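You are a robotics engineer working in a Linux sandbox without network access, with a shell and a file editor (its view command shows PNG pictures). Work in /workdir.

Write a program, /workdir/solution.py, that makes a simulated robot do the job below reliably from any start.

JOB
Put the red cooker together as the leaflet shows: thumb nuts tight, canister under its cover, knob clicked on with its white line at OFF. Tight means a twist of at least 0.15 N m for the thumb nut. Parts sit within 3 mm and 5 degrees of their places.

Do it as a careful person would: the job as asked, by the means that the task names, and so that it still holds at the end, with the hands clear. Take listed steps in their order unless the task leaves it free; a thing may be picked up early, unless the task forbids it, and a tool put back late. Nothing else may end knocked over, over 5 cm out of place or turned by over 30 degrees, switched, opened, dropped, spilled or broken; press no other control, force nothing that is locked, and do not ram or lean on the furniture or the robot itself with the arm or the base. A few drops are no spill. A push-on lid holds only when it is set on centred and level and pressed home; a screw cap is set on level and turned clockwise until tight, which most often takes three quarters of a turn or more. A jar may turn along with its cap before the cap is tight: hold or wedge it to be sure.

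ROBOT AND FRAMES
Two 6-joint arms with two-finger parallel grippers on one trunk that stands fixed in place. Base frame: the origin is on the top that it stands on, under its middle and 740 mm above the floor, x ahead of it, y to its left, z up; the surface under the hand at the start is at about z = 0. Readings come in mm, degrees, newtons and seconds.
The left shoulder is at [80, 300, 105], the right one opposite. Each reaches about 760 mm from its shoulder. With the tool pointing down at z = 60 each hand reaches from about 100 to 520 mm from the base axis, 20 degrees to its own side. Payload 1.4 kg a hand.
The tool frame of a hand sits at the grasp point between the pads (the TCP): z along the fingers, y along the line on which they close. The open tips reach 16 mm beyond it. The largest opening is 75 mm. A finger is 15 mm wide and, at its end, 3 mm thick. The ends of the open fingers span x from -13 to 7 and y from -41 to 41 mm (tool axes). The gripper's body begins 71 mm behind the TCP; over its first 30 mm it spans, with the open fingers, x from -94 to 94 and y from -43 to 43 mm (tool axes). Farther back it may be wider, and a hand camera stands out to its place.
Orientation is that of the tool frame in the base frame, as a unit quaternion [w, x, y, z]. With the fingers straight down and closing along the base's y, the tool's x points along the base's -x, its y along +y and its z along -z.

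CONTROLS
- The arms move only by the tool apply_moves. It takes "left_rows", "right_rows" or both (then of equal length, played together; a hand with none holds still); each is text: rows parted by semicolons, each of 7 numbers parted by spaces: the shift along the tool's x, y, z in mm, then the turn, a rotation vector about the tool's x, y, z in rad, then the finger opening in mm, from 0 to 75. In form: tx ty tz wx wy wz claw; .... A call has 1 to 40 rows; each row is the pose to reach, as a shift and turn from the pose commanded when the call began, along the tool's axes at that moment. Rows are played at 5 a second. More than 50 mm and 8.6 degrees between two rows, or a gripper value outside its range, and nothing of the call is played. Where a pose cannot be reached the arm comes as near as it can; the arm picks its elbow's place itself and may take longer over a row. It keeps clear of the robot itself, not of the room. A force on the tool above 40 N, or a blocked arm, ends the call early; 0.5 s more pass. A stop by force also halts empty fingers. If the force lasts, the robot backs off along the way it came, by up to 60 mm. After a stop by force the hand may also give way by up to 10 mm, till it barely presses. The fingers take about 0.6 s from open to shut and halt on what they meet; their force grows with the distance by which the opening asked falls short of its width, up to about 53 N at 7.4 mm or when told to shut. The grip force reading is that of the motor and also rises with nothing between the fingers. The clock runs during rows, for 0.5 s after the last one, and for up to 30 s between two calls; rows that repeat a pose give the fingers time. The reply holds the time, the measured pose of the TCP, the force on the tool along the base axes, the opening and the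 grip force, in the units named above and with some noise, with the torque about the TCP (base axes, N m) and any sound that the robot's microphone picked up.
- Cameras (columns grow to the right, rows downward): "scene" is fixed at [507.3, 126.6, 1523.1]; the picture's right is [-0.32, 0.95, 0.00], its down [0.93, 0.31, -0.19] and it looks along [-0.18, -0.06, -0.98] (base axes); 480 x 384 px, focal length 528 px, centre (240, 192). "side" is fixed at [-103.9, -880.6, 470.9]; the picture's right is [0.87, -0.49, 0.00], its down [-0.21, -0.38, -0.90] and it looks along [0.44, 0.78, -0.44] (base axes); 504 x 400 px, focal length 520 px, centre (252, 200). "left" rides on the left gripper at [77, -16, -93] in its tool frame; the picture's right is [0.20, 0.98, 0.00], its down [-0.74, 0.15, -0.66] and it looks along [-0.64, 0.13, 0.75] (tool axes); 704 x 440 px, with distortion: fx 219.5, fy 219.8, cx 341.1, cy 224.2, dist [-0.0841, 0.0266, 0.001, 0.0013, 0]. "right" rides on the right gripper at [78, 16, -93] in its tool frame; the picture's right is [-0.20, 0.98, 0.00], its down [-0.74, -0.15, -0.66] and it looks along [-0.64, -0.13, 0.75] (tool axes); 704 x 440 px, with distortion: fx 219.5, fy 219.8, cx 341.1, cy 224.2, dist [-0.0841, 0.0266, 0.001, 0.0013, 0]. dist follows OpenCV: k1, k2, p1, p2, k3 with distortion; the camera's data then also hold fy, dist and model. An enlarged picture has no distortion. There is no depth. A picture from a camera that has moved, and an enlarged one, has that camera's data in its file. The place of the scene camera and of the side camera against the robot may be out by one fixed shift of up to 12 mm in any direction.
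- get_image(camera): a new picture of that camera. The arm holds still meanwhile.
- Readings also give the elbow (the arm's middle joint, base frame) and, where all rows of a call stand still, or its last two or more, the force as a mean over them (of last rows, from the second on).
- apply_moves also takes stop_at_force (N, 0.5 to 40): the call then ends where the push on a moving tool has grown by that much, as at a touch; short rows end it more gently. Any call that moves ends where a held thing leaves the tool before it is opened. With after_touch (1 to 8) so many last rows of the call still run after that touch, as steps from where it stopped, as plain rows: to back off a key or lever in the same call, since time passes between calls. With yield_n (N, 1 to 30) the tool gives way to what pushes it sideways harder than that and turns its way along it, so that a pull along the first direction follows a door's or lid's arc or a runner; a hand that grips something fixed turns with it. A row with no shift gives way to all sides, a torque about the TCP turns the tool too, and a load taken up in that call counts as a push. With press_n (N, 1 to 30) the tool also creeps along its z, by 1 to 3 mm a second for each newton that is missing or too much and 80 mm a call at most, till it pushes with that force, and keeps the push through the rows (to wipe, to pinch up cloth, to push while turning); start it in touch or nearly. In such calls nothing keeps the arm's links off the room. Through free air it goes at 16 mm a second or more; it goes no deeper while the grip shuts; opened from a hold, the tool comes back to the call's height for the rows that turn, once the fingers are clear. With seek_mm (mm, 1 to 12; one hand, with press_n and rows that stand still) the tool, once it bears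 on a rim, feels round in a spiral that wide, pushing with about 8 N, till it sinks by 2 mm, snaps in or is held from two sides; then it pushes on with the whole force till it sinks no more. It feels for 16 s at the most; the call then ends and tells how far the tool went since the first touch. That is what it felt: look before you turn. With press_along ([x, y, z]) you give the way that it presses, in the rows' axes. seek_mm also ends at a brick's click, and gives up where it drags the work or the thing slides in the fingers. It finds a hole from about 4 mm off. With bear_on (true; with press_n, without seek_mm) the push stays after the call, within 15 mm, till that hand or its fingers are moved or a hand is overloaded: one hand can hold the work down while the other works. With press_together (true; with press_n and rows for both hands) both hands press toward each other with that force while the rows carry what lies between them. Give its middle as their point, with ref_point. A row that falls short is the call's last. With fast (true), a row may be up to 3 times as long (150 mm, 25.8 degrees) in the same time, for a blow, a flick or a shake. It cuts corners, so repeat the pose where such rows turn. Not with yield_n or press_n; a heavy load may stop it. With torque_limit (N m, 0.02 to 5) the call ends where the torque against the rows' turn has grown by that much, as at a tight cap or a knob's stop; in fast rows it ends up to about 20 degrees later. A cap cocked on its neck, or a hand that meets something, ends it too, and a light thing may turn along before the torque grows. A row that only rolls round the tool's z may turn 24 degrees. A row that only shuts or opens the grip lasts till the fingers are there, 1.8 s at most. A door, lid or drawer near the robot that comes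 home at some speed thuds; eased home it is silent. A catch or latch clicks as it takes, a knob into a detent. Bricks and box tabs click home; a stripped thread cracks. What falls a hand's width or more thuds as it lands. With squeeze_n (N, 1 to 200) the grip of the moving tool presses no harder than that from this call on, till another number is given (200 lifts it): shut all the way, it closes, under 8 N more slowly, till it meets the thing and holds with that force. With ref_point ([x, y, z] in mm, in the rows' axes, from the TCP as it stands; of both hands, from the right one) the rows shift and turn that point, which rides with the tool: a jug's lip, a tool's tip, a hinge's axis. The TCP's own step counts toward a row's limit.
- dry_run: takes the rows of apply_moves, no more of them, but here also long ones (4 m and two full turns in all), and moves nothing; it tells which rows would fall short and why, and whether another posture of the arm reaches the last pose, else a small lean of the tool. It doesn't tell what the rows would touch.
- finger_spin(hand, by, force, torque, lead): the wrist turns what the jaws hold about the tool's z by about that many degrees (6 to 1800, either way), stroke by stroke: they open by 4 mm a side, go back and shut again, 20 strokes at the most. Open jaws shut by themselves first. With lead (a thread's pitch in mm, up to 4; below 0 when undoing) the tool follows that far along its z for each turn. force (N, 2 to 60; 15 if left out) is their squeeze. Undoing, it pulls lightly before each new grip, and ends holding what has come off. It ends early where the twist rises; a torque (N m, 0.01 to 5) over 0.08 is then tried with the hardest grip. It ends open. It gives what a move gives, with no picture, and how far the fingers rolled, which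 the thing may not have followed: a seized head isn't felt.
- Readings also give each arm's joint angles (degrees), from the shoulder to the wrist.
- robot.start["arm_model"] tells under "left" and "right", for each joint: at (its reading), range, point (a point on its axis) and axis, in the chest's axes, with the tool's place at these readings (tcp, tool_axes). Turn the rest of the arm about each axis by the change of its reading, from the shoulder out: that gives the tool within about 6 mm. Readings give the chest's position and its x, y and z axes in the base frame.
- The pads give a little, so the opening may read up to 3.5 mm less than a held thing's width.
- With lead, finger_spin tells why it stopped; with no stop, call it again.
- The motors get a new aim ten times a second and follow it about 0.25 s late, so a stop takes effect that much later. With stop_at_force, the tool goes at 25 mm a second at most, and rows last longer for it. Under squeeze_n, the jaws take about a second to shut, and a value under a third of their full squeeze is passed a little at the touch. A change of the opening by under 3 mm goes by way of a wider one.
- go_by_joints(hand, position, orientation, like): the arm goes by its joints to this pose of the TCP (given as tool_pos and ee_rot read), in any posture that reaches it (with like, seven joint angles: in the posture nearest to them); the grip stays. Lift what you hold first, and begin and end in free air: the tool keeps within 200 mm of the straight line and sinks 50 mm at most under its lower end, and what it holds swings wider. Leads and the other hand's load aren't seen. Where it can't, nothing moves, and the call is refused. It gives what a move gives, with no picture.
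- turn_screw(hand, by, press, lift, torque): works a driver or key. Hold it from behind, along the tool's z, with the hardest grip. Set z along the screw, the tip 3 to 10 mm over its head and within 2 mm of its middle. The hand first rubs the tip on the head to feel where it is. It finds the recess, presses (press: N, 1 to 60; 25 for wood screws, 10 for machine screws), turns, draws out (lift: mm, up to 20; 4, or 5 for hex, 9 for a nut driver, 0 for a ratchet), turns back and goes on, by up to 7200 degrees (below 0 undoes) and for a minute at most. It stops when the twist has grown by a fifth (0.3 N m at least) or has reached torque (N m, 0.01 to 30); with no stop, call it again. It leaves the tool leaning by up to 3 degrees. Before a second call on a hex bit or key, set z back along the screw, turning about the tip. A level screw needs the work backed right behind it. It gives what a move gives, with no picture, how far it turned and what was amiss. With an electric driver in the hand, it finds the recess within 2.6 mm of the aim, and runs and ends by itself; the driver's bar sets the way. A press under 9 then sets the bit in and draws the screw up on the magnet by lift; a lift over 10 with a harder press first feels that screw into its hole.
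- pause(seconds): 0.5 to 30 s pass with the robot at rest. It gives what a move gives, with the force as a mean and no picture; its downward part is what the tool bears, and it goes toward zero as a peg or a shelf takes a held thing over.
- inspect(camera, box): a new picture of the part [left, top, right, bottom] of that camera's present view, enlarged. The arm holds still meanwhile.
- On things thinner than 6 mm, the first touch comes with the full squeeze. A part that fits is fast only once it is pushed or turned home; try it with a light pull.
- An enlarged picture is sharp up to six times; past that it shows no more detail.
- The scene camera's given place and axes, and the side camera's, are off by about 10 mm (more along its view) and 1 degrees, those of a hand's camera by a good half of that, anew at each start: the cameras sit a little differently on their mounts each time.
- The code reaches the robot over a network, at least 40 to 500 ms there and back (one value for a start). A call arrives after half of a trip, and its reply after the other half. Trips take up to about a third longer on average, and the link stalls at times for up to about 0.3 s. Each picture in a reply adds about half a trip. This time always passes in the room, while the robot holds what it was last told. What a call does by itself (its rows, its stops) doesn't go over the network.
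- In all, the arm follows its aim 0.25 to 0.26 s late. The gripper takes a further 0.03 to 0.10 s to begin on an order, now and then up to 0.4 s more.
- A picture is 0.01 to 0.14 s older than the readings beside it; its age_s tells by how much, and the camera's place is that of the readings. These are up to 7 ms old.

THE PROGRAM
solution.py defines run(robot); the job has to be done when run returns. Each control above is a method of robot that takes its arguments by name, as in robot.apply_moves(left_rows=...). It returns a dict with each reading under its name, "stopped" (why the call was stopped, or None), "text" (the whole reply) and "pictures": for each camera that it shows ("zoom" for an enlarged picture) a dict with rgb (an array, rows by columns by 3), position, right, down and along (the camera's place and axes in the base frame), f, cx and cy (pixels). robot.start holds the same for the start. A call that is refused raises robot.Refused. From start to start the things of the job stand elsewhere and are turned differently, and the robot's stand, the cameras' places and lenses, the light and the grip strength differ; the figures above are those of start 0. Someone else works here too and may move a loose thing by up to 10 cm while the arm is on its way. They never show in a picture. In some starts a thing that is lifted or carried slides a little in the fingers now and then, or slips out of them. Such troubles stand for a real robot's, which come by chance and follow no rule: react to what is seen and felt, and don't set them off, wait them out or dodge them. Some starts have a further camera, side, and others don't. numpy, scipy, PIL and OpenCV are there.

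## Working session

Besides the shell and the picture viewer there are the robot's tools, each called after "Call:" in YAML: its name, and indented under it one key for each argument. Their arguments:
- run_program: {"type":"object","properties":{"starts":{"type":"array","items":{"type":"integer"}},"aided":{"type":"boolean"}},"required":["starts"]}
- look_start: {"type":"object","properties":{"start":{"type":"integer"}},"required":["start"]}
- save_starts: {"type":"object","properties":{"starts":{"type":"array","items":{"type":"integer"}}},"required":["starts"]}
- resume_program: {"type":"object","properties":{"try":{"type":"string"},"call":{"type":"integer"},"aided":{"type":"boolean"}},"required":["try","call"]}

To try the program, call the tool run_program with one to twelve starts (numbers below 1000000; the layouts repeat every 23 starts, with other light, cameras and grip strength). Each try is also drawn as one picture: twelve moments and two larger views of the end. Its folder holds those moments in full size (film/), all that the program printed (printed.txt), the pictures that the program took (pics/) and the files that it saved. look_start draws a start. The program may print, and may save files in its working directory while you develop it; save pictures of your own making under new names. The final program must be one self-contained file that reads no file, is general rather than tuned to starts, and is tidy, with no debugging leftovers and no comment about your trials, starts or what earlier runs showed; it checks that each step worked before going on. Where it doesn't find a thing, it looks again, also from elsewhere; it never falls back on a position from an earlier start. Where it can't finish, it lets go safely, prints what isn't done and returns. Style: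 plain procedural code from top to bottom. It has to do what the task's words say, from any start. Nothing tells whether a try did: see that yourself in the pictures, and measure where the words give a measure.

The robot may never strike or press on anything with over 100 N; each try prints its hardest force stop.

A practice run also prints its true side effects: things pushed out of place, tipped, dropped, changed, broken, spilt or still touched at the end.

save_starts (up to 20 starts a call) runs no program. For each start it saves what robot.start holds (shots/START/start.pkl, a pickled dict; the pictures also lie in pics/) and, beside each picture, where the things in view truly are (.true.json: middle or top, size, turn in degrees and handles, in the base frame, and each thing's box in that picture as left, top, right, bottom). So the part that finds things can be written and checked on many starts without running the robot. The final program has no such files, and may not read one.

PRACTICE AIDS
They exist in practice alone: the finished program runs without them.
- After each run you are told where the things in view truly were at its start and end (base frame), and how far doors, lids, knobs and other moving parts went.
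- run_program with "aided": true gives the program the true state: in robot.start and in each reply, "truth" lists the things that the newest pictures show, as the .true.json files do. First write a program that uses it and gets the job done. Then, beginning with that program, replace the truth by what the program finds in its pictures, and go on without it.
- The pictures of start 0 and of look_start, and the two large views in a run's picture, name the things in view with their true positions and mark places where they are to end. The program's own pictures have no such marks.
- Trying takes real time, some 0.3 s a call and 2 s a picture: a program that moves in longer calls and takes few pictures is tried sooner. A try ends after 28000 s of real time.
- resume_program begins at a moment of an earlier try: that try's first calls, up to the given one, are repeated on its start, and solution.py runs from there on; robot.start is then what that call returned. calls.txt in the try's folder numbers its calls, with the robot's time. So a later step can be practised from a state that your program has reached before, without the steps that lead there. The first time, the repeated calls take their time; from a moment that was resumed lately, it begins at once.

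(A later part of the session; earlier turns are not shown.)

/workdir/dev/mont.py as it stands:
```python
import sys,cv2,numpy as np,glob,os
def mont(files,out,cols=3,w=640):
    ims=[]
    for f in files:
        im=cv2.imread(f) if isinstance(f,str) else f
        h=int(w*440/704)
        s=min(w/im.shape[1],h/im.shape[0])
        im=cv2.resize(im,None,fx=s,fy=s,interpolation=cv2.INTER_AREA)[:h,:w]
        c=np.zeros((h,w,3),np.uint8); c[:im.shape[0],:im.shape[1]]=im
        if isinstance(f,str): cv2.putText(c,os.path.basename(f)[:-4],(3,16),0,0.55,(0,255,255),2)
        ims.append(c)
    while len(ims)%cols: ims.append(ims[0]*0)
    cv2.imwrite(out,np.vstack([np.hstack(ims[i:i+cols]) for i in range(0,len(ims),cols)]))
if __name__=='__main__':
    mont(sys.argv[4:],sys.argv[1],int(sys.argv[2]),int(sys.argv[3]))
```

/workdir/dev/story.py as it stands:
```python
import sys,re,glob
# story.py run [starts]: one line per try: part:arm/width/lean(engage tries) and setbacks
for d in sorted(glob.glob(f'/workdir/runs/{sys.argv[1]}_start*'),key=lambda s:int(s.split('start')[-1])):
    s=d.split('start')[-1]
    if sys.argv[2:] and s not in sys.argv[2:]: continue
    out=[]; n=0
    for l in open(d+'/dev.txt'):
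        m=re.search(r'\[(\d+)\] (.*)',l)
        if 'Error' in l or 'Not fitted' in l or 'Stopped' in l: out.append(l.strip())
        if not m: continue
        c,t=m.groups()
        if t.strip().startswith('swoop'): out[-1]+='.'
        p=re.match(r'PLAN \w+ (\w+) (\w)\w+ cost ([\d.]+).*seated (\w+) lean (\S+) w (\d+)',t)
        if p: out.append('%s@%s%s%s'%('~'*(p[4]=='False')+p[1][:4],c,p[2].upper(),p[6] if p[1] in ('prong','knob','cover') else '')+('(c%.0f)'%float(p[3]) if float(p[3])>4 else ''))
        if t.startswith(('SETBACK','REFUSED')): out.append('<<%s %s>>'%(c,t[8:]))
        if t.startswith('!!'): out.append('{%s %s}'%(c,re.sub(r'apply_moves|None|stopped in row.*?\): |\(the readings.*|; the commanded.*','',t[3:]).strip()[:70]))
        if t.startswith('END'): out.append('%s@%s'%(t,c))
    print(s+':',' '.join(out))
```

Call:
run_program:
  starts: [136,141,142,144,148,150,151,153,154,155,157,160]
  aided: true

```text
start 136: the program ran to its end; ended at 2190 s after 963 calls; force stops 0; side effects: none; picture: runs/031_start136/film.png
truly, at the start (base frame, mm): red cooker middle [374.0, 146.0, 42.0], turned -89.0 degrees; drip pan middle [427.0, 453.0, 19.0], turned -88.0 degrees; burner base middle [133.0, 629.0, 13.0], turned -58.0 degrees; flame ring middle [135.0, 453.0, 7.0], turned 36.0 degrees; burner cap middle [255.0, 541.0, 16.0], turned -62.0 degrees; pot prong middle [272.0, -87.0, 34.0], turned 180.0 degrees; pot prong middle [272.0, -134.0, 34.0], turned 180.0 degrees; pot prong middle [272.0, -181.0, 34.0], turned 180.0 degrees; pot prong middle [272.0, -228.0, 34.0], turned 180.0 degrees; blue gas canister middle [440.0, -99.0, 37.0], turned -90.0 degrees; canister cover middle [440.0, -202.0, 21.0], turned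 -90.0 degrees; thumb nut middle [411.0, -364.0, 9.0], turned 171.0 degrees; thumb nut middle [511.0, -299.0, 17.0], turned 86.0 degrees; control knob middle [279.0, -303.0, 21.0], turned -22.0 degrees; slotted draining board middle [375.0, -187.0, 13.0], turned -90.0 degrees; grey draining board middle [375.0, 453.0, 4.0], turned -90.0 degrees
truly, at the end (base frame, mm): red cooker middle [376.0, 147.0, 42.0], turned -90.0 degrees; drip pan middle [374.0, 193.0, 71.0], turned -90.0 degrees; burner base middle [375.0, 194.0, 76.0], turned -132.0 degrees; flame ring middle [374.0, 194.0, 88.0], turned -67.0 degrees; burner cap middle [374.0, 194.0, 97.0], turned -135.0 degrees; pot prong middle [374.0, 259.0, 89.0], turned 91.0 degrees; pot prong middle [441.0, 193.0, 89.0], turned 0.0 degrees; pot prong middle [375.0, 127.0, 89.0], turned -89.0 degrees; pot prong middle [308.0, 193.0, 89.0], turned 180.0 degrees; blue gas canister middle [408.0, 35.0, 41.0], turned -90.0 degrees; canister cover middle [407.0, 35.0, 79.0], turned -90.0 degrees; thumb nut middle [313.0, 256.0, 72.0], turned -20.0 degrees; thumb nut middle [438.0, 132.0, 72.0], turned 132.0 degrees; control knob middle [283.0, 35.0, 86.0], turned -90.0 degrees; grey draining board middle [375.0, 453.0, 4.0], turned -90.0 degrees; slotted draining board middle [375.0, -186.0, 13.0], turned -90.0 degrees

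start 141: the program ran to its end; ended at 1638 s after 750 calls; force stops 0; side effects: none; picture: runs/031_start141/film.png
truly, at the start (base frame, mm): red cooker middle [266.0, 35.0, 42.0], turned 4.0 degrees; drip pan middle [428.0, 418.0, 19.0], turned -99.0 degrees; burner base middle [261.0, 489.0, 19.0], turned -76.0 degrees; flame ring middle [237.0, 378.0, 15.0], turned 79.0 degrees; burner cap middle [209.0, 288.0, 16.0], turned -74.0 degrees; pot prong middle [271.0, -174.0, 34.0], turned 178.0 degrees; pot prong middle [270.0, -221.0, 34.0], turned 178.0 degrees; pot prong middle [268.0, -268.0, 34.0], turned 178.0 degrees; pot prong middle [267.0, -315.0, 34.0], turned 178.0 degrees; blue gas canister middle [439.0, -192.0, 37.0], turned -92.0 degrees; canister cover middle [459.0, -351.0, 21.0], turned -89.0 degrees; thumb nut middle [424.0, -503.0, 9.0], turned 150.0 degrees; thumb nut middle [586.0, -445.0, 9.0], turned -101.0 degrees; control knob middle [198.0, -393.0, 21.0], turned -7.0 degrees; grey draining board middle [364.0, 345.0, 4.0], turned -94.0 degrees; slotted draining board middle [371.0, -278.0, 13.0], turned -92.0 degrees
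truly, at the end (base frame, mm): red cooker middle [267.0, 35.0, 42.0], turned 4.0 degrees; drip pan middle [220.0, 31.0, 71.0], turned -176.0 degrees; burner base middle [220.0, 31.0, 76.0], turned 137.0 degrees; flame ring middle [220.0, 31.0, 88.0], turned -25.0 degrees; burner cap middle [220.0, 30.0, 97.0], turned -150.0 degrees; pot prong middle [214.0, 97.0, 89.0], turned 94.0 degrees; pot prong middle [154.0, 26.0, 89.0], turned -176.0 degrees; pot prong middle [224.0, -36.0, 89.0], turned -86.0 degrees; pot prong middle [286.0, 36.0, 89.0], turned 4.0 degrees; blue gas canister middle [376.0, 75.0, 41.0], turned 4.0 degrees; canister cover middle [376.0, 74.0, 79.0], turned 5.0 degrees; thumb nut middle [163.0, -35.0, 72.0], turned -98.0 degrees; thumb nut middle [277.0, 98.0, 72.0], turned -50.0 degrees; control knob middle [385.0, -49.0, 86.0], turned 4.0 degrees; grey draining board middle [364.0, 345.0, 4.0], turned -94.0 degrees; slotted draining board middle [371.0, -278.0, 13.0], turned -92.0 degrees

start 142: the program ran to its end; ended at 1884 s after 888 calls; force stops 0; side effects: none; picture: runs/031_start142/film.png
truly, at the start (base frame, mm): red cooker middle [391.0, 138.0, 42.0], turned -94.0 degrees; drip pan middle [446.0, 533.0, 19.0], turned 140.0 degrees; burner base middle [218.0, 583.0, 21.0], turned 14.0 degrees; flame ring middle [157.0, 450.0, 7.0], turned 144.0 degrees; burner cap middle [185.0, 97.0, 8.0], turned -118.0 degrees; pot prong middle [272.0, -87.0, 34.0], turned 180.0 degrees; pot prong middle [272.0, -134.0, 34.0], turned 180.0 degrees; pot prong middle [272.0, -181.0, 34.0], turned 180.0 degrees; pot prong middle [272.0, -228.0, 34.0], turned 180.0 degrees; blue gas canister middle [440.0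, -99.0, 37.0], turned -90.0 degrees; canister cover middle [440.0, -202.0, 21.0], turned -90.0 degrees; thumb nut middle [436.0, -401.0, 9.0], turned -9.0 degrees; thumb nut middle [572.0, -349.0, 9.0], turned 0.0 degrees; control knob middle [227.0, -306.0, 21.0], turned -174.0 degrees; slotted draining board middle [375.0, -187.0, 13.0], turned -90.0 degrees; grey draining board middle [370.0, 455.0, 4.0], turned -90.0 degrees
truly, at the end (base frame, mm): red cooker middle [390.0, 139.0, 42.0], turned -94.0 degrees; drip pan middle [395.0, 187.0, 71.0], turned 86.0 degrees; burner base middle [394.0, 186.0, 76.0], turned -75.0 degrees; flame ring middle [394.0, 187.0, 88.0], turned 112.0 degrees; burner cap middle [394.0, 187.0, 97.0], turned -53.0 degrees; pot prong middle [399.0, 253.0, 89.0], turned 86.0 degrees; pot prong middle [329.0, 191.0, 89.0], turned 176.0 degrees; pot prong middle [390.0, 121.0, 89.0], turned -93.0 degrees; pot prong middle [461.0, 182.0, 89.0], turned -4.0 degrees; blue gas canister middle [415.0, 25.0, 41.0], turned -94.0 degrees; canister cover middle [414.0, 25.0, 79.0], turned -94.0 degrees; thumb nut middle [336.0, 252.0, 72.0], turned 123.0 degrees; thumb nut middle [451.0, 120.0, 72.0], turned 94.0 degrees; control knob middle [290.0, 34.0, 86.0], turned -94.0 degrees; grey draining board middle [371.0, 455.0, 4.0], turned -90.0 degrees; slotted draining board middle [377.0, -187.0, 13.0], turned -90.0 degrees

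start 144: the program ran to its end; ended at 1920 s after 943 calls; force stops 0; side effects: none; picture: runs/031_start144/film.png
truly, at the start (base frame, mm): red cooker middle [365.0, 40.0, 42.0], turned -87.0 degrees; drip pan middle [405.0, 392.0, 19.0], turned -83.0 degrees; burner base middle [244.0, 439.0, 21.0], turned -90.0 degrees; flame ring middle [136.0, 453.0, 7.0], turned 72.0 degrees; burner cap middle [175.0, 269.0, 9.0], turned 49.0 degrees; pot prong middle [270.0, -177.0, 34.0], turned 175.0 degrees; pot prong middle [266.0, -224.0, 34.0], turned 175.0 degrees; pot prong middle [262.0, -271.0, 34.0], turned 175.0 degrees; pot prong middle [258.0, -318.0, 34.0], turned 175.0 degrees; blue gas canister middle [436.0, -204.0, 37.0], turned -95.0 degrees; canister cover middle [478.0, -337.0, 21.0], turned 79.0 degrees; thumb nut middle [328.0, -397.0, 17.0], turned -81.0 degrees; thumb nut middle [587.0, -443.0, 9.0], turned -176.0 degrees; control knob middle [221.0, -413.0, 19.0], turned 2.0 degrees; slotted draining board middle [364.0, -286.0, 13.0], turned -95.0 degrees; grey draining board middle [364.0, 351.0, 4.0], turned -90.0 degrees
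truly, at the end (base frame, mm): red cooker middle [363.0, 39.0, 42.0], turned -87.0 degrees; drip pan middle [360.0, 86.0, 71.0], turned -87.0 degrees; burner base middle [360.0, 86.0, 76.0], turned -163.0 degrees; flame ring middle [360.0, 87.0, 88.0], turned -13.0 degrees; burner cap middle [360.0, 88.0, 97.0], turned 71.0 degrees; pot prong middle [356.0, 152.0, 89.0], turned 93.0 degrees; pot prong middle [294.0, 83.0, 89.0], turned -177.0 degrees; pot prong middle [364.0, 20.0, 89.0], turned -86.0 degrees; pot prong middle [427.0, 90.0, 89.0], turned 3.0 degrees; blue gas canister middle [401.0, -71.0, 41.0], turned -87.0 degrees; canister cover middle [401.0, -71.0, 79.0], turned 93.0 degrees; thumb nut middle [425.0, 28.0, 72.0], turned -39.0 degrees; thumb nut middle [294.0, 144.0, 72.0], turned -115.0 degrees; control knob middle [276.0, -78.0, 86.0], turned -87.0 degrees; grey draining board middle [360.0, 349.0, 4.0], turned -90.0 degrees; slotted draining board middle [364.0, -285.0, 13.0], turned -95.0 degrees

start 148: the program ran to its end; ended at 1855 s after 890 calls; force stops 0; side effects: none; picture: runs/031_start148/film.png
truly, at the start (base frame, mm): red cooker middle [372.0, 75.0, 42.0], turned -89.0 degrees; drip pan middle [489.0, 441.0, 19.0], turned -106.0 degrees; burner base middle [193.0, 479.0, 18.0], turned -22.0 degrees; flame ring middle [189.0, 69.0, 7.0], turned -108.0 degrees; burner cap middle [229.0, 368.0, 16.0], turned 48.0 degrees; pot prong middle [272.0, -137.0, 34.0], turned 180.0 degrees; pot prong middle [272.0, -184.0, 34.0], turned 180.0 degrees; pot prong middle [272.0, -231.0, 34.0], turned 180.0 degrees; pot prong middle [272.0, -278.0, 34.0], turned 180.0 degrees; blue gas canister middle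 [440.0, -149.0, 37.0], turned -90.0 degrees; canister cover middle [440.0, -252.0, 21.0], turned -90.0 degrees; thumb nut middle [419.0, -376.0, 10.0], turned 30.0 degrees; thumb nut middle [656.0, -320.0, 9.0], turned -98.0 degrees; control knob middle [294.0, -319.0, 21.0], turned 57.0 degrees; slotted draining board middle [375.0, -237.0, 13.0], turned -90.0 degrees; grey draining board middle [374.0, 397.0, 4.0], turned -90.0 degrees
truly, at the end (base frame, mm): red cooker middle [366.0, 70.0, 42.0], turned -89.0 degrees; drip pan middle [365.0, 116.0, 71.0], turned -89.0 degrees; burner base middle [365.0, 118.0, 76.0], turned 143.0 degrees; flame ring middle [365.0, 118.0, 88.0], turned 60.0 degrees; burner cap middle [365.0, 119.0, 97.0], turned -27.0 degrees; pot prong middle [364.0, 182.0, 89.0], turned 91.0 degrees; pot prong middle [367.0, 50.0, 89.0], turned -88.0 degrees; pot prong middle [299.0, 115.0, 89.0], turned -179.0 degrees; pot prong middle [431.0, 117.0, 89.0], turned 1.0 degrees; blue gas canister middle [400.0, -41.0, 41.0], turned -89.0 degrees; canister cover middle [398.0, -42.0, 79.0], turned 91.0 degrees; thumb nut middle [428.0, 56.0, 72.0], turned 83.0 degrees; thumb nut middle [302.0, 178.0, 72.0], turned -66.0 degrees; control knob middle [275.0, -44.0, 86.0], turned -89.0 degrees; grey draining board middle [374.0, 397.0, 4.0], turned -90.0 degrees; slotted draining board middle [375.0, -238.0, 13.0], turned -89.0 degrees

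start 150: the program ran to its end; ended at 2356 s after 978 calls; force stops 0; side effects: none; picture: runs/031_start150/film.png
truly, at the start (base frame, mm): red cooker middle [388.0, 26.0, 42.0], turned -90.0 degrees; drip pan middle [442.0, 438.0, 19.0], turned -90.0 degrees; burner base middle [160.0, 204.0, 13.0], turned -173.0 degrees; flame ring middle [198.0, 449.0, 15.0], turned -39.0 degrees; burner cap middle [194.0, 65.0, 8.0], turned -27.0 degrees; pot prong middle [272.0, -187.0, 34.0], turned 180.0 degrees; pot prong middle [272.0, -234.0, 34.0], turned 180.0 degrees; pot prong middle [272.0, -281.0, 34.0], turned 180.0 degrees; pot prong middle [272.0, -328.0, 34.0], turned 180.0 degrees; blue gas canister middle [440.0, -199.0, 37.0], turned -90.0 degrees; canister cover middle [440.0, -302.0, 21.0], turned -90.0 degrees; thumb nut middle [405.0, -461.0, 9.0], turned -90.0 degrees; thumb nut middle [491.0, -434.0, 13.0], turned -2.0 degrees; control knob middle [349.0, -389.0, 21.0], turned 65.0 degrees; slotted draining board middle [375.0, -287.0, 13.0], turned -90.0 degrees; grey draining board middle [340.0, 362.0, 4.0], turned -92.0 degrees
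truly, at the end (base frame, mm): red cooker middle [387.0, 26.0, 42.0], turned -91.0 degrees; drip pan middle [388.0, 73.0, 71.0], turned -91.0 degrees; burner base middle [387.0, 74.0, 76.0], turned 155.0 degrees; flame ring middle [388.0, 74.0, 88.0], turned -149.0 degrees; burner cap middle [389.0, 74.0, 97.0], turned 32.0 degrees; pot prong middle [388.0, 139.0, 89.0], turned 89.0 degrees; pot prong middle [322.0, 74.0, 89.0], turned 179.0 degrees; pot prong middle [387.0, 7.0, 89.0], turned -90.0 degrees; pot prong middle [454.0, 72.0, 89.0], turned -2.0 degrees; blue gas canister middle [416.0, -86.0, 41.0], turned -91.0 degrees; canister cover middle [416.0, -87.0, 79.0], turned 89.0 degrees; thumb nut middle [449.0, 10.0, 72.0], turned -28.0 degrees; thumb nut middle [326.0, 136.0, 72.0], turned 129.0 degrees; control knob middle [293.0, -85.0, 86.0], turned -90.0 degrees; grey draining board middle [340.0, 362.0, 4.0], turned -92.0 degrees; slotted draining board middle [375.0, -287.0, 13.0], turned -90.0 degrees

start 151: the program ran to its end; ended at 1827 s after 854 calls; force stops 0; side effects: none; picture: runs/031_start151/film.png
truly, at the start (base frame, mm): red cooker middle [383.0, 129.0, 42.0], turned -94.0 degrees; drip pan middle [456.0, 493.0, 19.0], turned -18.0 degrees; burner base middle [226.0, 530.0, 21.0], turned 154.0 degrees; flame ring middle [195.0, 349.0, 13.0], turned -109.0 degrees; burner cap middle [148.0, 187.0, 8.0], turned -89.0 degrees; pot prong middle [272.0, -87.0, 34.0], turned 180.0 degrees; pot prong middle [272.0, -134.0, 34.0], turned 180.0 degrees; pot prong middle [272.0, -181.0, 34.0], turned 180.0 degrees; pot prong middle [272.0, -228.0, 34.0], turned 180.0 degrees; blue gas canister middle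 [440.0, -99.0, 37.0], turned -90.0 degrees; canister cover middle [440.0, -202.0, 21.0], turned -90.0 degrees; thumb nut middle [431.0, -302.0, 17.0], turned 28.0 degrees; thumb nut middle [594.0, -357.0, 9.0], turned -142.0 degrees; control knob middle [188.0, -355.0, 13.0], turned 136.0 degrees; slotted draining board middle [375.0, -187.0, 13.0], turned -90.0 degrees; grey draining board middle [375.0, 453.0, 4.0], turned -90.0 degrees
truly, at the end (base frame, mm): red cooker middle [382.0, 128.0, 42.0], turned -95.0 degrees; drip pan middle [386.0, 173.0, 71.0], turned -95.0 degrees; burner base middle [386.0, 174.0, 76.0], turned 89.0 degrees; flame ring middle [386.0, 174.0, 88.0], turned 48.0 degrees; burner cap middle [387.0, 174.0, 97.0], turned -109.0 degrees; pot prong middle [391.0, 240.0, 89.0], turned 85.0 degrees; pot prong middle [381.0, 108.0, 89.0], turned -94.0 degrees; pot prong middle [452.0, 168.0, 89.0], turned -4.0 degrees; pot prong middle [320.0, 179.0, 89.0], turned 175.0 degrees; blue gas canister middle [406.0, 13.0, 41.0], turned -95.0 degrees; canister cover middle [405.0, 13.0, 79.0], turned -95.0 degrees; thumb nut middle [443.0, 108.0, 72.0], turned 75.0 degrees; thumb nut middle [329.0, 241.0, 72.0], turned -36.0 degrees; control knob middle [281.0, 23.0, 86.0], turned -95.0 degrees; grey draining board middle [375.0, 453.0, 4.0], turned -90.0 degrees; slotted draining board middle [375.0, -187.0, 13.0], turned -90.0 degrees

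start 153: the program ran to its end; ended at 2091 s after 1011 calls; force stops 0; side effects: none; picture: runs/031_start153/film.png
truly, at the start (base frame, mm): red cooker middle [394.0, 90.0, 42.0], turned -87.0 degrees; drip pan middle [441.0, 457.0, 19.0], turned 94.0 degrees; burner base middle [227.0, 386.0, 21.0], turned -167.0 degrees; flame ring middle [250.0, 589.0, 7.0], turned -18.0 degrees; burner cap middle [192.0, 82.0, 8.0], turned 14.0 degrees; pot prong middle [271.0, -129.0, 34.0], turned 179.0 degrees; pot prong middle [271.0, -176.0, 34.0], turned 179.0 degrees; pot prong middle [270.0, -223.0, 34.0], turned 179.0 degrees; pot prong middle [270.0, -270.0, 34.0], turned 179.0 degrees; blue gas canister middle [439.0, -143.0, 37.0], turned -91.0 degrees; canister cover middle [438.0, -246.0, 21.0], turned -91.0 degrees; thumb nut middle [358.0, -352.0, 17.0], turned 25.0 degrees; thumb nut middle [367.0, -462.0, 9.0], turned 33.0 degrees; control knob middle [190.0, -281.0, 18.0], turned -17.0 degrees; slotted draining board middle [373.0, -230.0, 13.0], turned -91.0 degrees; grey draining board middle [375.0, 403.0, 4.0], turned -90.0 degrees
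truly, at the end (base frame, mm): red cooker middle [395.0, 90.0, 42.0], turned -87.0 degrees; drip pan middle [392.0, 136.0, 71.0], turned 93.0 degrees; burner base middle [393.0, 138.0, 76.0], turned -180.0 degrees; flame ring middle [393.0, 137.0, 88.0], turned 78.0 degrees; burner cap middle [394.0, 138.0, 97.0], turned 59.0 degrees; pot prong middle [389.0, 202.0, 89.0], turned 92.0 degrees; pot prong middle [458.0, 140.0, 89.0], turned 3.0 degrees; pot prong middle [396.0, 70.0, 89.0], turned -87.0 degrees; pot prong middle [326.0, 133.0, 89.0], turned -178.0 degrees; blue gas canister middle [433.0, -20.0, 41.0], turned -87.0 degrees; canister cover middle [432.0, -21.0, 79.0], turned -87.0 degrees; thumb nut middle [328.0, 196.0, 72.0], turned 69.0 degrees; thumb nut middle [458.0, 78.0, 72.0], turned 116.0 degrees; control knob middle [308.0, -26.0, 86.0], turned -87.0 degrees; grey draining board middle [375.0, 403.0, 4.0], turned -90.0 degrees; slotted draining board middle [373.0, -230.0, 13.0], turned -91.0 degrees

start 154: the program ran to its end; ended at 154 s after 73 calls; force stops 0; side effects: none; picture: runs/031_start154/film.png
truly, at the start (base frame, mm): red cooker middle [358.0, 27.0, 42.0], turned -93.0 degrees; drip pan middle [505.0, 410.0, 19.0], turned 58.0 degrees; burner base middle [217.0, 478.0, 21.0], turned -137.0 degrees; flame ring middle [268.0, 238.0, 15.0], turned -179.0 degrees; burner cap middle [131.0, 207.0, 8.0], turned 166.0 degrees; pot prong middle [252.0, -209.0, 34.0], turned -178.0 degrees; pot prong middle [253.0, -256.0, 34.0], turned -178.0 degrees; pot prong middle [255.0, -303.0, 34.0], turned -178.0 degrees; pot prong middle [256.0, -350.0, 34.0], turned -178.0 degrees; blue gas canister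 middle [420.0, -215.0, 37.0], turned -88.0 degrees; canister cover middle [423.0, -318.0, 21.0], turned -88.0 degrees; thumb nut middle [387.0, -514.0, 9.0], turned 130.0 degrees; thumb nut middle [510.0, -427.0, 17.0], turned 15.0 degrees; control knob middle [323.0, -413.0, 21.0], turned 52.0 degrees; grey draining board middle [375.0, 353.0, 4.0], turned -90.0 degrees; slotted draining board middle [358.0, -305.0, 13.0], turned -88.0 degrees
truly, at the end (base frame, mm): red cooker middle [358.0, 27.0, 42.0], turned -93.0 degrees; drip pan middle [505.0, 410.0, 19.0], turned 58.0 degrees; burner base middle [217.0, 478.0, 21.0], turned -137.0 degrees; flame ring middle [268.0, 238.0, 15.0], turned -179.0 degrees; burner cap middle [131.0, 207.0, 8.0], turned 166.0 degrees; pot prong middle [252.0, -209.0, 34.0], turned -178.0 degrees; pot prong middle [253.0, -256.0, 34.0], turned -178.0 degrees; pot prong middle [255.0, -303.0, 34.0], turned -178.0 degrees; pot prong middle [256.0, -350.0, 34.0], turned -178.0 degrees; blue gas canister middle [420.0, -215.0, 37.0], turned -88.0 degrees; canister cover middle [423.0, -318.0, 21.0], turned -88.0 degrees; thumb nut middle [387.0, -514.0, 9.0], turned 130.0 degrees; thumb nut middle [510.0, -427.0, 17.0], turned 15.0 degrees; control knob middle [323.0, -413.0, 21.0], turned 52.0 degrees; grey draining board middle [375.0, 353.0, 4.0], turned -90.0 degrees; slotted draining board middle [358.0, -305.0, 13.0], turned -88.0 degrees

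start 155: the program ran to its end; ended at 1725 s after 830 calls; force stops 0; side effects: none; picture: runs/031_start155/film.png
truly, at the start (base frame, mm): red cooker middle [401.0, 27.0, 42.0], turned -94.0 degrees; drip pan middle [498.0, 408.0, 19.0], turned 89.0 degrees; burner base middle [244.0, 249.0, 21.0], turned 25.0 degrees; flame ring middle [193.0, 438.0, 14.0], turned -118.0 degrees; burner cap middle [172.0, 38.0, 8.0], turned -108.0 degrees; pot prong middle [272.0, -187.0, 34.0], turned 180.0 degrees; pot prong middle [272.0, -234.0, 34.0], turned 180.0 degrees; pot prong middle [272.0, -281.0, 34.0], turned 180.0 degrees; pot prong middle [272.0, -328.0, 34.0], turned 180.0 degrees; blue gas canister middle [440.0, -199.0, 37.0], turned -90.0 degrees; canister cover middle [440.0, -302.0, 21.0], turned -90.0 degrees; thumb nut middle [410.0, -436.0, 13.0], turned -2.0 degrees; thumb nut middle [639.0, -365.0, 9.0], turned 142.0 degrees; control knob middle [225.0, -424.0, 19.0], turned 174.0 degrees; slotted draining board middle [375.0, -287.0, 13.0], turned -90.0 degrees; grey draining board middle [366.0, 354.0, 4.0], turned -92.0 degrees
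truly, at the end (base frame, mm): red cooker middle [398.0, 25.0, 42.0], turned -95.0 degrees; drip pan middle [402.0, 72.0, 71.0], turned 85.0 degrees; burner base middle [402.0, 72.0, 76.0], turned -90.0 degrees; flame ring middle [402.0, 73.0, 88.0], turned 63.0 degrees; burner cap middle [402.0, 72.0, 97.0], turned -64.0 degrees; pot prong middle [408.0, 138.0, 89.0], turned 85.0 degrees; pot prong middle [336.0, 77.0, 89.0], turned 175.0 degrees; pot prong middle [468.0, 66.0, 89.0], turned -5.0 degrees; pot prong middle [396.0, 6.0, 89.0], turned -94.0 degrees; blue gas canister middle [421.0, -89.0, 41.0], turned -95.0 degrees; canister cover middle [420.0, -89.0, 79.0], turned -95.0 degrees; thumb nut middle [346.0, 139.0, 72.0], turned 108.0 degrees; thumb nut middle [459.0, 5.0, 72.0], turned 177.0 degrees; control knob middle [296.0, -78.0, 86.0], turned -95.0 degrees; grey draining board middle [366.0, 354.0, 4.0], turned -92.0 degrees; slotted draining board middle [375.0, -287.0, 13.0], turned -90.0 degrees

start 157: the program ran to its end; ended at 1754 s after 854 calls; force stops 0; side effects: none; picture: runs/031_start157/film.png
truly, at the start (base frame, mm): red cooker middle [406.0, 126.0, 42.0], turned -92.0 degrees; drip pan middle [446.0, 497.0, 19.0], turned 173.0 degrees; burner base middle [274.0, 619.0, 13.0], turned 46.0 degrees; flame ring middle [197.0, 411.0, 13.0], turned 117.0 degrees; burner cap middle [173.0, 305.0, 8.0], turned 93.0 degrees; pot prong middle [272.0, -87.0, 34.0], turned 180.0 degrees; pot prong middle [272.0, -134.0, 34.0], turned 180.0 degrees; pot prong middle [272.0, -181.0, 34.0], turned -180.0 degrees; pot prong middle [272.0, -228.0, 34.0], turned -180.0 degrees; blue gas canister middle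 [440.0, -99.0, 37.0], turned -90.0 degrees; canister cover middle [440.0, -202.0, 21.0], turned -90.0 degrees; thumb nut middle [349.0, -391.0, 9.0], turned 46.0 degrees; thumb nut middle [484.0, -326.0, 10.0], turned -179.0 degrees; control knob middle [277.0, -327.0, 18.0], turned 13.0 degrees; slotted draining board middle [375.0, -187.0, 13.0], turned -90.0 degrees; grey draining board middle [375.0, 453.0, 4.0], turned -90.0 degrees
truly, at the end (base frame, mm): red cooker middle [406.0, 127.0, 42.0], turned -91.0 degrees; drip pan middle [406.0, 175.0, 71.0], turned 89.0 degrees; burner base middle [407.0, 174.0, 76.0], turned 41.0 degrees; flame ring middle [407.0, 175.0, 88.0], turned 13.0 degrees; burner cap middle [407.0, 176.0, 97.0], turned -71.0 degrees; pot prong middle [407.0, 241.0, 89.0], turned 88.0 degrees; pot prong middle [340.0, 176.0, 89.0], turned 178.0 degrees; pot prong middle [405.0, 109.0, 89.0], turned -91.0 degrees; pot prong middle [472.0, 173.0, 89.0], turned -1.0 degrees; blue gas canister middle [434.0, 14.0, 41.0], turned -91.0 degrees; canister cover middle [434.0, 14.0, 79.0], turned -91.0 degrees; thumb nut middle [467.0, 110.0, 72.0], turned 139.0 degrees; thumb nut middle [346.0, 237.0, 72.0], turned -101.0 degrees; control knob middle [310.0, 17.0, 86.0], turned -92.0 degrees; grey draining board middle [374.0, 455.0, 4.0], turned -90.0 degrees; slotted draining board middle [375.0, -187.0, 13.0], turned -90.0 degrees

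start 160: the program ran to its end; ended at 1666 s after 790 calls; force stops 0; side effects: none; picture: runs/031_start160/film.png
truly, at the start (base frame, mm): red cooker middle [387.0, 140.0, 42.0], turned -90.0 degrees; drip pan middle [435.0, 531.0, 19.0], turned 16.0 degrees; burner base middle [136.0, 435.0, 13.0], turned -27.0 degrees; flame ring middle [129.0, 553.0, 7.0], turned 168.0 degrees; burner cap middle [226.0, 651.0, 8.0], turned 30.0 degrees; pot prong middle [272.0, -87.0, 34.0], turned 180.0 degrees; pot prong middle [272.0, -134.0, 34.0], turned 180.0 degrees; pot prong middle [272.0, -181.0, 34.0], turned 180.0 degrees; pot prong middle [272.0, -228.0, 34.0], turned 180.0 degrees; blue gas canister middle [440.0, -99.0, 37.0], turned -90.0 degrees; canister cover middle [440.0, -202.0, 21.0], turned -90.0 degrees; thumb nut middle [433.0, -310.0, 17.0], turned -173.0 degrees; thumb nut middle [450.0, -387.0, 9.0], turned -17.0 degrees; control knob middle [269.0, -338.0, 13.0], turned 17.0 degrees; slotted draining board middle [375.0, -187.0, 13.0], turned -90.0 degrees; grey draining board middle [375.0, 453.0, 4.0], turned -90.0 degrees
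truly, at the end (base frame, mm): red cooker middle [386.0, 141.0, 42.0], turned -90.0 degrees; drip pan middle [387.0, 187.0, 71.0], turned -90.0 degrees; burner base middle [386.0, 188.0, 76.0], turned -155.0 degrees; flame ring middle [387.0, 189.0, 88.0], turned 72.0 degrees; burner cap middle [387.0, 189.0, 97.0], turned -46.0 degrees; pot prong middle [453.0, 188.0, 89.0], turned 1.0 degrees; pot prong middle [386.0, 253.0, 89.0], turned 90.0 degrees; pot prong middle [321.0, 187.0, 89.0], turned -179.0 degrees; pot prong middle [388.0, 121.0, 89.0], turned -90.0 degrees; blue gas canister middle [419.0, 29.0, 41.0], turned -90.0 degrees; canister cover middle [419.0, 30.0, 79.0], turned -90.0 degrees; thumb nut middle [324.0, 250.0, 72.0], turned -133.0 degrees; thumb nut middle [448.0, 126.0, 72.0], turned 31.0 degrees; control knob middle [294.0, 28.0, 86.0], turned -90.0 degrees; grey draining board middle [375.0, 453.0, 4.0], turned -90.0 degrees; slotted draining board middle [375.0, -187.0, 13.0], turned -90.0 degrees
```

```bash
cd /workdir && cp -r src src_031 && python3 dev/story.py 031 2>&1 | cut -c1-420; echo; tail -40 runs/031_start154/dev.txt | cut -c1-220
```

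```text
136: pan@83L {84 right hand out of reach, approached as far as the arm can: row 31 (row} <<84 the right arm was held up>> pan@94L. nut@131R. ~nut@348R nut@371L. base@466L. ring@504L. cap@536L.. pron@581L56.. pron@634R56. pron@675L5.. pron@729L5. pron@767L56. knob@807R35.... {873 heard: snap} cani@878R. cove@923R55. END t=3051 cpu=245@963
141: pan@78L.. nut@125R nut@128R. nut@232R nut@235R. base@344L base@347L. ring@380L. cap@411L. pron@443R56.. pron@486R56. pron@521R56. pron@561R56. knob@595R35. {624 heard: snap} cani@629R(c5).. cove@709R55. END t=2472 cpu=224@750
142: pan@99L. ~nut@135R ~nut@138R nut@160L. ~nut@259R nut@288L.. base@410L. ring@454L. cap@485L cap@487L. pron@517L56. pron@554L5.. pron@605L56. pron@644L5.. pron@686L56. knob@723R35.. {767 heard: snap} ~cani@772R(c4) cani@806L {823 the right forearm leant on something, up to 8 N}. cove@851R55. END t=2891 cpu=268@888
144: pan@95L {96 right hand out of reach, approached as far as the arm can: row 27 (row} <<96 the right arm was held up>> pan@106L. nut@142R. nut@320R. base@438L. ring@474L. cap@507L cap@509L. pron@541R56.. pron@593L5. pron@628R56.. pron@678L5(c5)... pron@738R56.. ~knob@790R11 ~knob@792R35 knob@816R11... {865 heard: snap} cani@870R. cove@910R55. END t=2860 cpu=250@943
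148: pan@88L. nut@125R.. nut@295R. base@431L base@434L. ring@471L. cap@503L. pron@531R56 {543 the held thing left the tool} <<543 the pot prong is not in the fingers>> pron@555L56.. pron@605L5. pron@646R56. <<685 no hand can bring the pot prong to its place>> ~pron@695R56(c19) pron@718L56(c14). knob@755R11 <<759 the control knob does not lie as it seemed to>> knob@770R11.. {806 heard: snap} cani@811R. cove@860R55. EN
150: pan@84L {100 the held thing left the tool} <<100 the left arm was held up>> pan@111L. nut@146R.. ~nut@317R(c11) nut@340L nut@344L. base@443L. ring@480L. cap@513L. pron@545R56.... pron@632L5.. pron@688R56.. pron@742L5. pron@780R56.. pron@832R56. knob@869R11. {901 heard: snap} cani@906R. cove@945R55. END t=3212 cpu=275@978
151: pan@89L. nut@125R. ~nut@301R ~nut@304R nut@331L. base@427L. ring@463L ring@465L. cap@493L. pron@526R56.. pron@569L56. pron@606L5.. pron@658L5. pron@697L56. knob@738R35. {770 heard: snap} cani@775R. cove@817R55 cove@819R55. END t=2698 cpu=246@854
153: pan@92L <<92 the right arm has no clear way>> {97 right hand out of reach, approached as far as the arm can: row 39 (row} <<97 the right arm was held up>> pan@107L. nut@145R. nut@300R. base@508L. ring@543L. cap@572L. pron@603R56. pron@643L56.. pron@693L5. pron@732L5. pron@770L56 {783 the held thing left the tool} <<783 the pot prong is not in the fingers>> ~pron@792R56(c14) ~pron@794R56(c12) pron@818L56. knob@85
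154: <<18 the cooker is not to be seen>> <<34 the cooker is not to be seen>> <<50 the cooker is not to be seen>> <<66 the cooker is not to be seen>> Not fitted: drip pan, thumb nut, burner base, flame ring, burner cap, pot prong, control knob, gas canister, canister cover. END t=504 cpu=79@73
155: pan@88L. nut@122R.. ~nut@257R(c9) nut@281L nut@284L.. base@384L. ring@414L ring@416L. cap@446L. pron@477R56. pron@511R56. pron@547L5.. pron@597L5(c6).. pron@650R56.. knob@698R11 knob@700R35.. {739 heard: snap} cani@744R. cove@796R55 cove@798R55. END t=2648 cpu=270@830
157: pan@92L. ~nut@127R nut@152L nut@155L. ~nut@248R nut@271L nut@274L.. base@388L. ring@421L ring@423L. cap@452L. pron@479L56. pron@516L56.. pron@566L5.. pron@620L5.. pron@663L56. knob@699R35 ~knob@702R35 knob@724R11... {773 heard: snap} cani@778R(c4). cove@818R55 cove@820R55. END t=2793 cpu=278@854
160: pan@88L. ~nut@122R ~nut@125R nut@149L.. ~nut@259R ~nut@262R nut@284L. base@379L base@381L. ring@414L ring@416L. cap@445L cap@447L. pron@475L5. pron@513L56... pron@574L56. pron@610L56. knob@650R35 ~knob@653R11 knob@676R11. {704 heard: snap} cani@709R. cove@752R55 cove@754R55. END t=2527 cpu=268@790

[22]   identify 0.26 d [-77.01  -2.68 -10.64] a [ 0.87 -1.75  3.95] sd [3.99 3.26 5.29]
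[23]   identify 0.20 d [-38.33  54.49 -10.99] a [  -2.11    0.58 -149.75] sd [11.2   2.2   6.83]
[23] SEARCH None  | missing ['cooker']
[27]   identify 0.27 d [-13.51  89.33   8.27] a [ 0.54 -1.   -6.02] sd [ 9.71 13.15 12.43]
[28]   identify 0.25 d [-31.67  43.03 -45.7 ] a [  -3.55    1.8  -176.74] sd [4.   3.5  4.83]
[28] SEARCH None  | missing ['cooker']
[32]   identify 0.33 d [-78.55  -1.16  -6.24] a [-0.14 -0.98  4.28] sd [4.69 3.84 5.82]
[33]   identify 0.20 d [-60.11  23.78  -1.62] a [  -0.97    0.04 -149.89] sd [11.29  2.39  7.04]
[34]   identify 0.31 d [-7.12 -6.77 -0.68] a [-0.02 -0.03  1.08] sd [12.77 17.09 21.39]
[34] SEARCH None  | missing ['cooker']
[34] SETBACK the cooker is not to be seen
Setback: the cooker is not to be seen.
[38]   identify 0.26 d [-75.13  -4.19 -13.82] a [-0.33 -1.76  3.32] sd [4.09 3.56 5.38]
[39]   identify 0.19 d [-41.78  51.8  -11.79] a [  -2.68   -0.41 -149.49] sd [11.93  2.33  7.09]
[39] SEARCH None  | missing ['cooker']
[43]   identify 0.27 d [-11.39  88.31   5.83] a [ 0.54 -1.2  -5.81] sd [ 9.67 13.11 12.41]
[44]   identify 0.25 d [-33.94  37.01 -41.89] a [  -3.69    1.28 -176.65] sd [3.88 3.33 4.57]
[44] SEARCH None  | missing ['cooker']
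[48]   identify 0.33 d [-78.08  -0.79  -6.86] a [ 0.01 -1.02  4.22] sd [4.73 3.89 5.9 ]
[49]   identify 0.20 d [-61.15  26.02  -1.09] a [  -0.85    0.12 -149.85] sd [11.11  2.38  6.95]
[50]   identify 0.30 d [10.26 -9.89  0.42] a [-0.09  0.05  4.18] sd [13.23 16.14 21.25]
[50] SEARCH None  | missing ['cooker']
[50] SETBACK the cooker is not to be seen
Setback: the cooker is not to be seen.
[54]   identify 0.26 d [-75.06  -2.03 -13.85] a [ 0.38 -1.82  3.85] sd [4.14 3.49 5.44]
[55]   identify 0.19 d [-43.53  49.86 -10.08] a [  -2.3    -0.72 -149.48] sd [11.95  2.45  7.16]
[55] SEARCH None  | missing ['cooker']
[59]   identify 0.27 d [-11.7   88.13   6.09] a [ 0.57 -1.2  -5.87] sd [ 9.61 13.05 12.37]
[60]   identify 0.25 d [-34.82  39.17 -40.68] a [  -3.89    1.18 -176.52] sd [3.88 3.29 4.52]
[60] SEARCH None  | missing ['cooker']
[64]   identify 0.33 d [-78.27  -1.09  -6.58] a [-0.05 -1.1   4.21] sd [4.72 3.88 5.87]
[65]   identify 0.20 d [-58.12  28.54  -3.35] a [  -0.99    0.12 -149.76] sd [11.2   2.36  6.98]
[66]   identify 0.31 d [-6.72 -9.26 -0.97] a [ 0.01 -0.02  0.71] sd [12.75 17.09 21.27]
[66] SEARCH None  | missing ['cooker']
[66] SETBACK the cooker is not to be seen
Setback: the cooker is not to be seen.
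[68]   gap 83.1 -> 75.1 0.1
[70]   gap 83.1 -> 75.1 0.0
Not fitted: drip pan, thumb nut, burner base, flame ring, burner cap, pot prong, control knob, gas canister, canister cover.
[73] END t=504 cpu=79
```

```bash
cd /workdir && head -22 runs/031_start154/dev.txt | cut -c1-200; ls runs/031_start154/pics | head -30; cat dev/ov2.py; for s in 136 144 153; do grep -n "out of reach" runs/031_start$s/dev.txt | cut -c1-500; done; grep -n -B6 -A3 "leant" runs/031_start142/dev.txt | cut -c1-260
```

```text
[6]   identify 0.25 d [-76.11  -2.82 -12.33] a [ 0.4  -1.8   3.89] sd [4.13 3.47 5.41]
[7]   identify 0.20 d [-35.46  53.59 -12.52] a [  -2.2     0.52 -149.78] sd [11.26  2.21  6.84]
[7] SEARCH None  | missing ['cooker']
[11]   identify 0.26 d [-39.21  50.28  -9.27] a [ -0.34  -0.98 -93.74] sd [8.6  7.57 8.81]
[12]   identify 0.25 d [-34.56  39.47 -41.09] a [  -3.86    1.26 -176.53] sd [3.89 3.33 4.56]
[12] SEARCH None  | missing ['cooker']
[16]   identify 0.33 d [-79.53  -2.02  -5.  ] a [-0.09 -0.94  4.4 ] sd [4.72 3.81 5.8 ]
[17]   identify 0.20 d [-59.56  27.04  -1.6 ] a [  -0.91    0.01 -149.77] sd [11.14  2.38  6.94]
[18]   identify 0.32 d [-6.84 -9.27 -0.8 ] a [ 0.01 -0.02  0.64] sd [12.56 17.09 21.3 ]
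[18] SEARCH None  | missing ['cooker']
[18] SETBACK the cooker is not to be seen
Setback: the cooker is not to be seen.
[22]   identify 0.26 d [-77.01  -2.68 -10.64] a [ 0.87 -1.75  3.95] sd [3.99 3.26 5.29]
[23]   identify 0.20 d [-38.33  54.49 -10.99] a [  -2.11    0.58 -149.75] sd [11.2   2.2   6.83]
[23] SEARCH None  | missing ['cooker']
[27]   identify 0.27 d [-13.51  89.33   8.27] a [ 0.54 -1.   -6.02] sd [ 9.71 13.15 12.43]
[28]   identify 0.25 d [-31.67  43.03 -45.7 ] a [  -3.55    1.8  -176.74] sd [4.   3.5  4.83]
[28] SEARCH None  | missing ['cooker']
[32]   identify 0.33 d [-78.55  -1.16  -6.24] a [-0.14 -0.98  4.28] sd [4.69 3.84 5.82]
[33]   identify 0.20 d [-60.11  23.78  -1.62] a [  -0.97    0.04 -149.89] sd [11.29  2.39  7.04]
[34]   identify 0.31 d [-7.12 -6.77 -0.68] a [-0.02 -0.03  1.08] sd [12.77 17.09 21.39]
[34] SEARCH None  | missing ['cooker']
000_left.json
000_left.png
000_right.json
000_right.png
000_scene.json
000_scene.png
000_side.json
000_side.png
006_zoom.json
006_zoom.png
007_zoom.json
007_zoom.png
008_zoom.json
008_zoom.png
012_zoom.json
012_zoom.png
013_zoom.json
013_zoom.png
014_zoom.json
014_zoom.png
019_zoom.json
019_zoom.png
020_zoom.json
020_zoom.png
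021_zoom.json
021_zoom.png
023_zoom.json
023_zoom.png
027_zoom.json
027_zoom.png
import sys,pickle,cv2,glob,numpy as np
from mont import mont
# ov2.py cols width run:call.k ... (k-th fit of that call, p = plain)
ims=[]
for spec in sys.argv[3:]:
    run,calls=spec.split(':'); run=glob.glob(f'/workdir/runs/{run}')[0]
    L=pickle.load(open(run+'/log.pkl','rb'))
    Z=sorted(glob.glob(run+'/pics/*zoom.png'),key=lambda s:int(s.split('/')[-1].split('_')[0])); C=[e[0] for e in L if e[1]=='inspect' and 'refused' not in e[3]]; Z=dict(zip(C,Z[-len(C):]))
    for n in calls.split(','):
        n,k=n.split('.'); n=int(n)
        im=cv2.resize((255*(cv2.imread(Z[n])/255.)**.7).astype(np.uint8),None,fx=2,fy=2,interpolation=cv2.INTER_CUBIC)
        fits=[e for e in L if e[0]==n and e[1]=='fit']; fits=[] if k=='p' else [fits[int(c)] for c in k]
        for e,c in zip(fits,((0,255,0),(255,0,255),(0,255,255))):
            for p in e[3]['px']: cv2.circle(im,tuple(np.round(((p+.5)*2-.5)*4).astype(int).tolist()),7,c,-1,cv2.LINE_AA,2)
        cv2.putText(im,'%s:%d '%(run.split('start')[-1],n)+' '.join('%s %.2f'%(e[2],e[3]['score']) for e in fits),(5,34),0,1.2,(0,255,255),3); ims.append(im)
mont(ims,'/workdir/tmp/a.png',int(sys.argv[1]),int(sys.argv[2]))
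141:[84] !! apply_moves None right hand out of reach, approached as far as the arm can: row 31 (row 31: the arm would meet the robot's body; short by 16.0 mm and 4.0 degrees)
152:[96] !! apply_moves None right hand out of reach, approached as far as the arm can: row 27 (row 27: the arm would meet the robot's body; short by 15.0 mm and 3.0 degrees)
152:[97] !! apply_moves None right hand out of reach, approached as far as the arm can: row 39 (row 39: the arm would meet the robot's body; short by 8.0 mm and 2.0 degrees)
718-[813]   look_at 0.65 d [-0.15 -0.01  0.39] a [ 3.67 -0.    0.02] sd [0.09 0.12 0.21]
719-[819]   sink left -0.3 [0.5, 0.0, 2.8] [-0.01 -0.85]
720-[820]   gap 0 -> 48.9 56.7
721-[822]   look_in_hand 0.55 d [-1.02  0.24 -1.94] a [ 0.26  0.   -0.61] sd [0.11 0.12 0.17]
722-[822]   look_in_hand 0.56 d [-0.92  0.28 -2.12] a [ 0.32  0.   -0.65] sd [0.11 0.13 0.18]
723-[822]   look_in_hand 0.57 d [-0.92  0.28 -2.1 ] a [ 0.32  0.72 -0.65] sd [0.11 0.14 0.21]
724:[823] !! apply_moves None the right forearm leant on something, up to 8 N
725-[825]   look_at_cooker 0.59 d [1.92 2.   1.14] a [ 0.27 -0.21  0.29] sd [0.08 0.07 0.16]
726-[826]   look_in_hand 0.64 d [ 0.02 -0.07  0.04] a [ 0.05  0.   -0.04] sd [0.11 0.11 0.17]
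727-[826]   look_in_hand 0.64 d [ 0.02 -0.08  0.05] a [ 0.05  0.   -0.05] sd [0.11 0.11 0.18]
```

```bash
cd /workdir/dev && python3 ov2.py 3 640 '031_start154:5.p,6.0,11.0,15.p,16.0,18.0'
```

```text
(no output)
```

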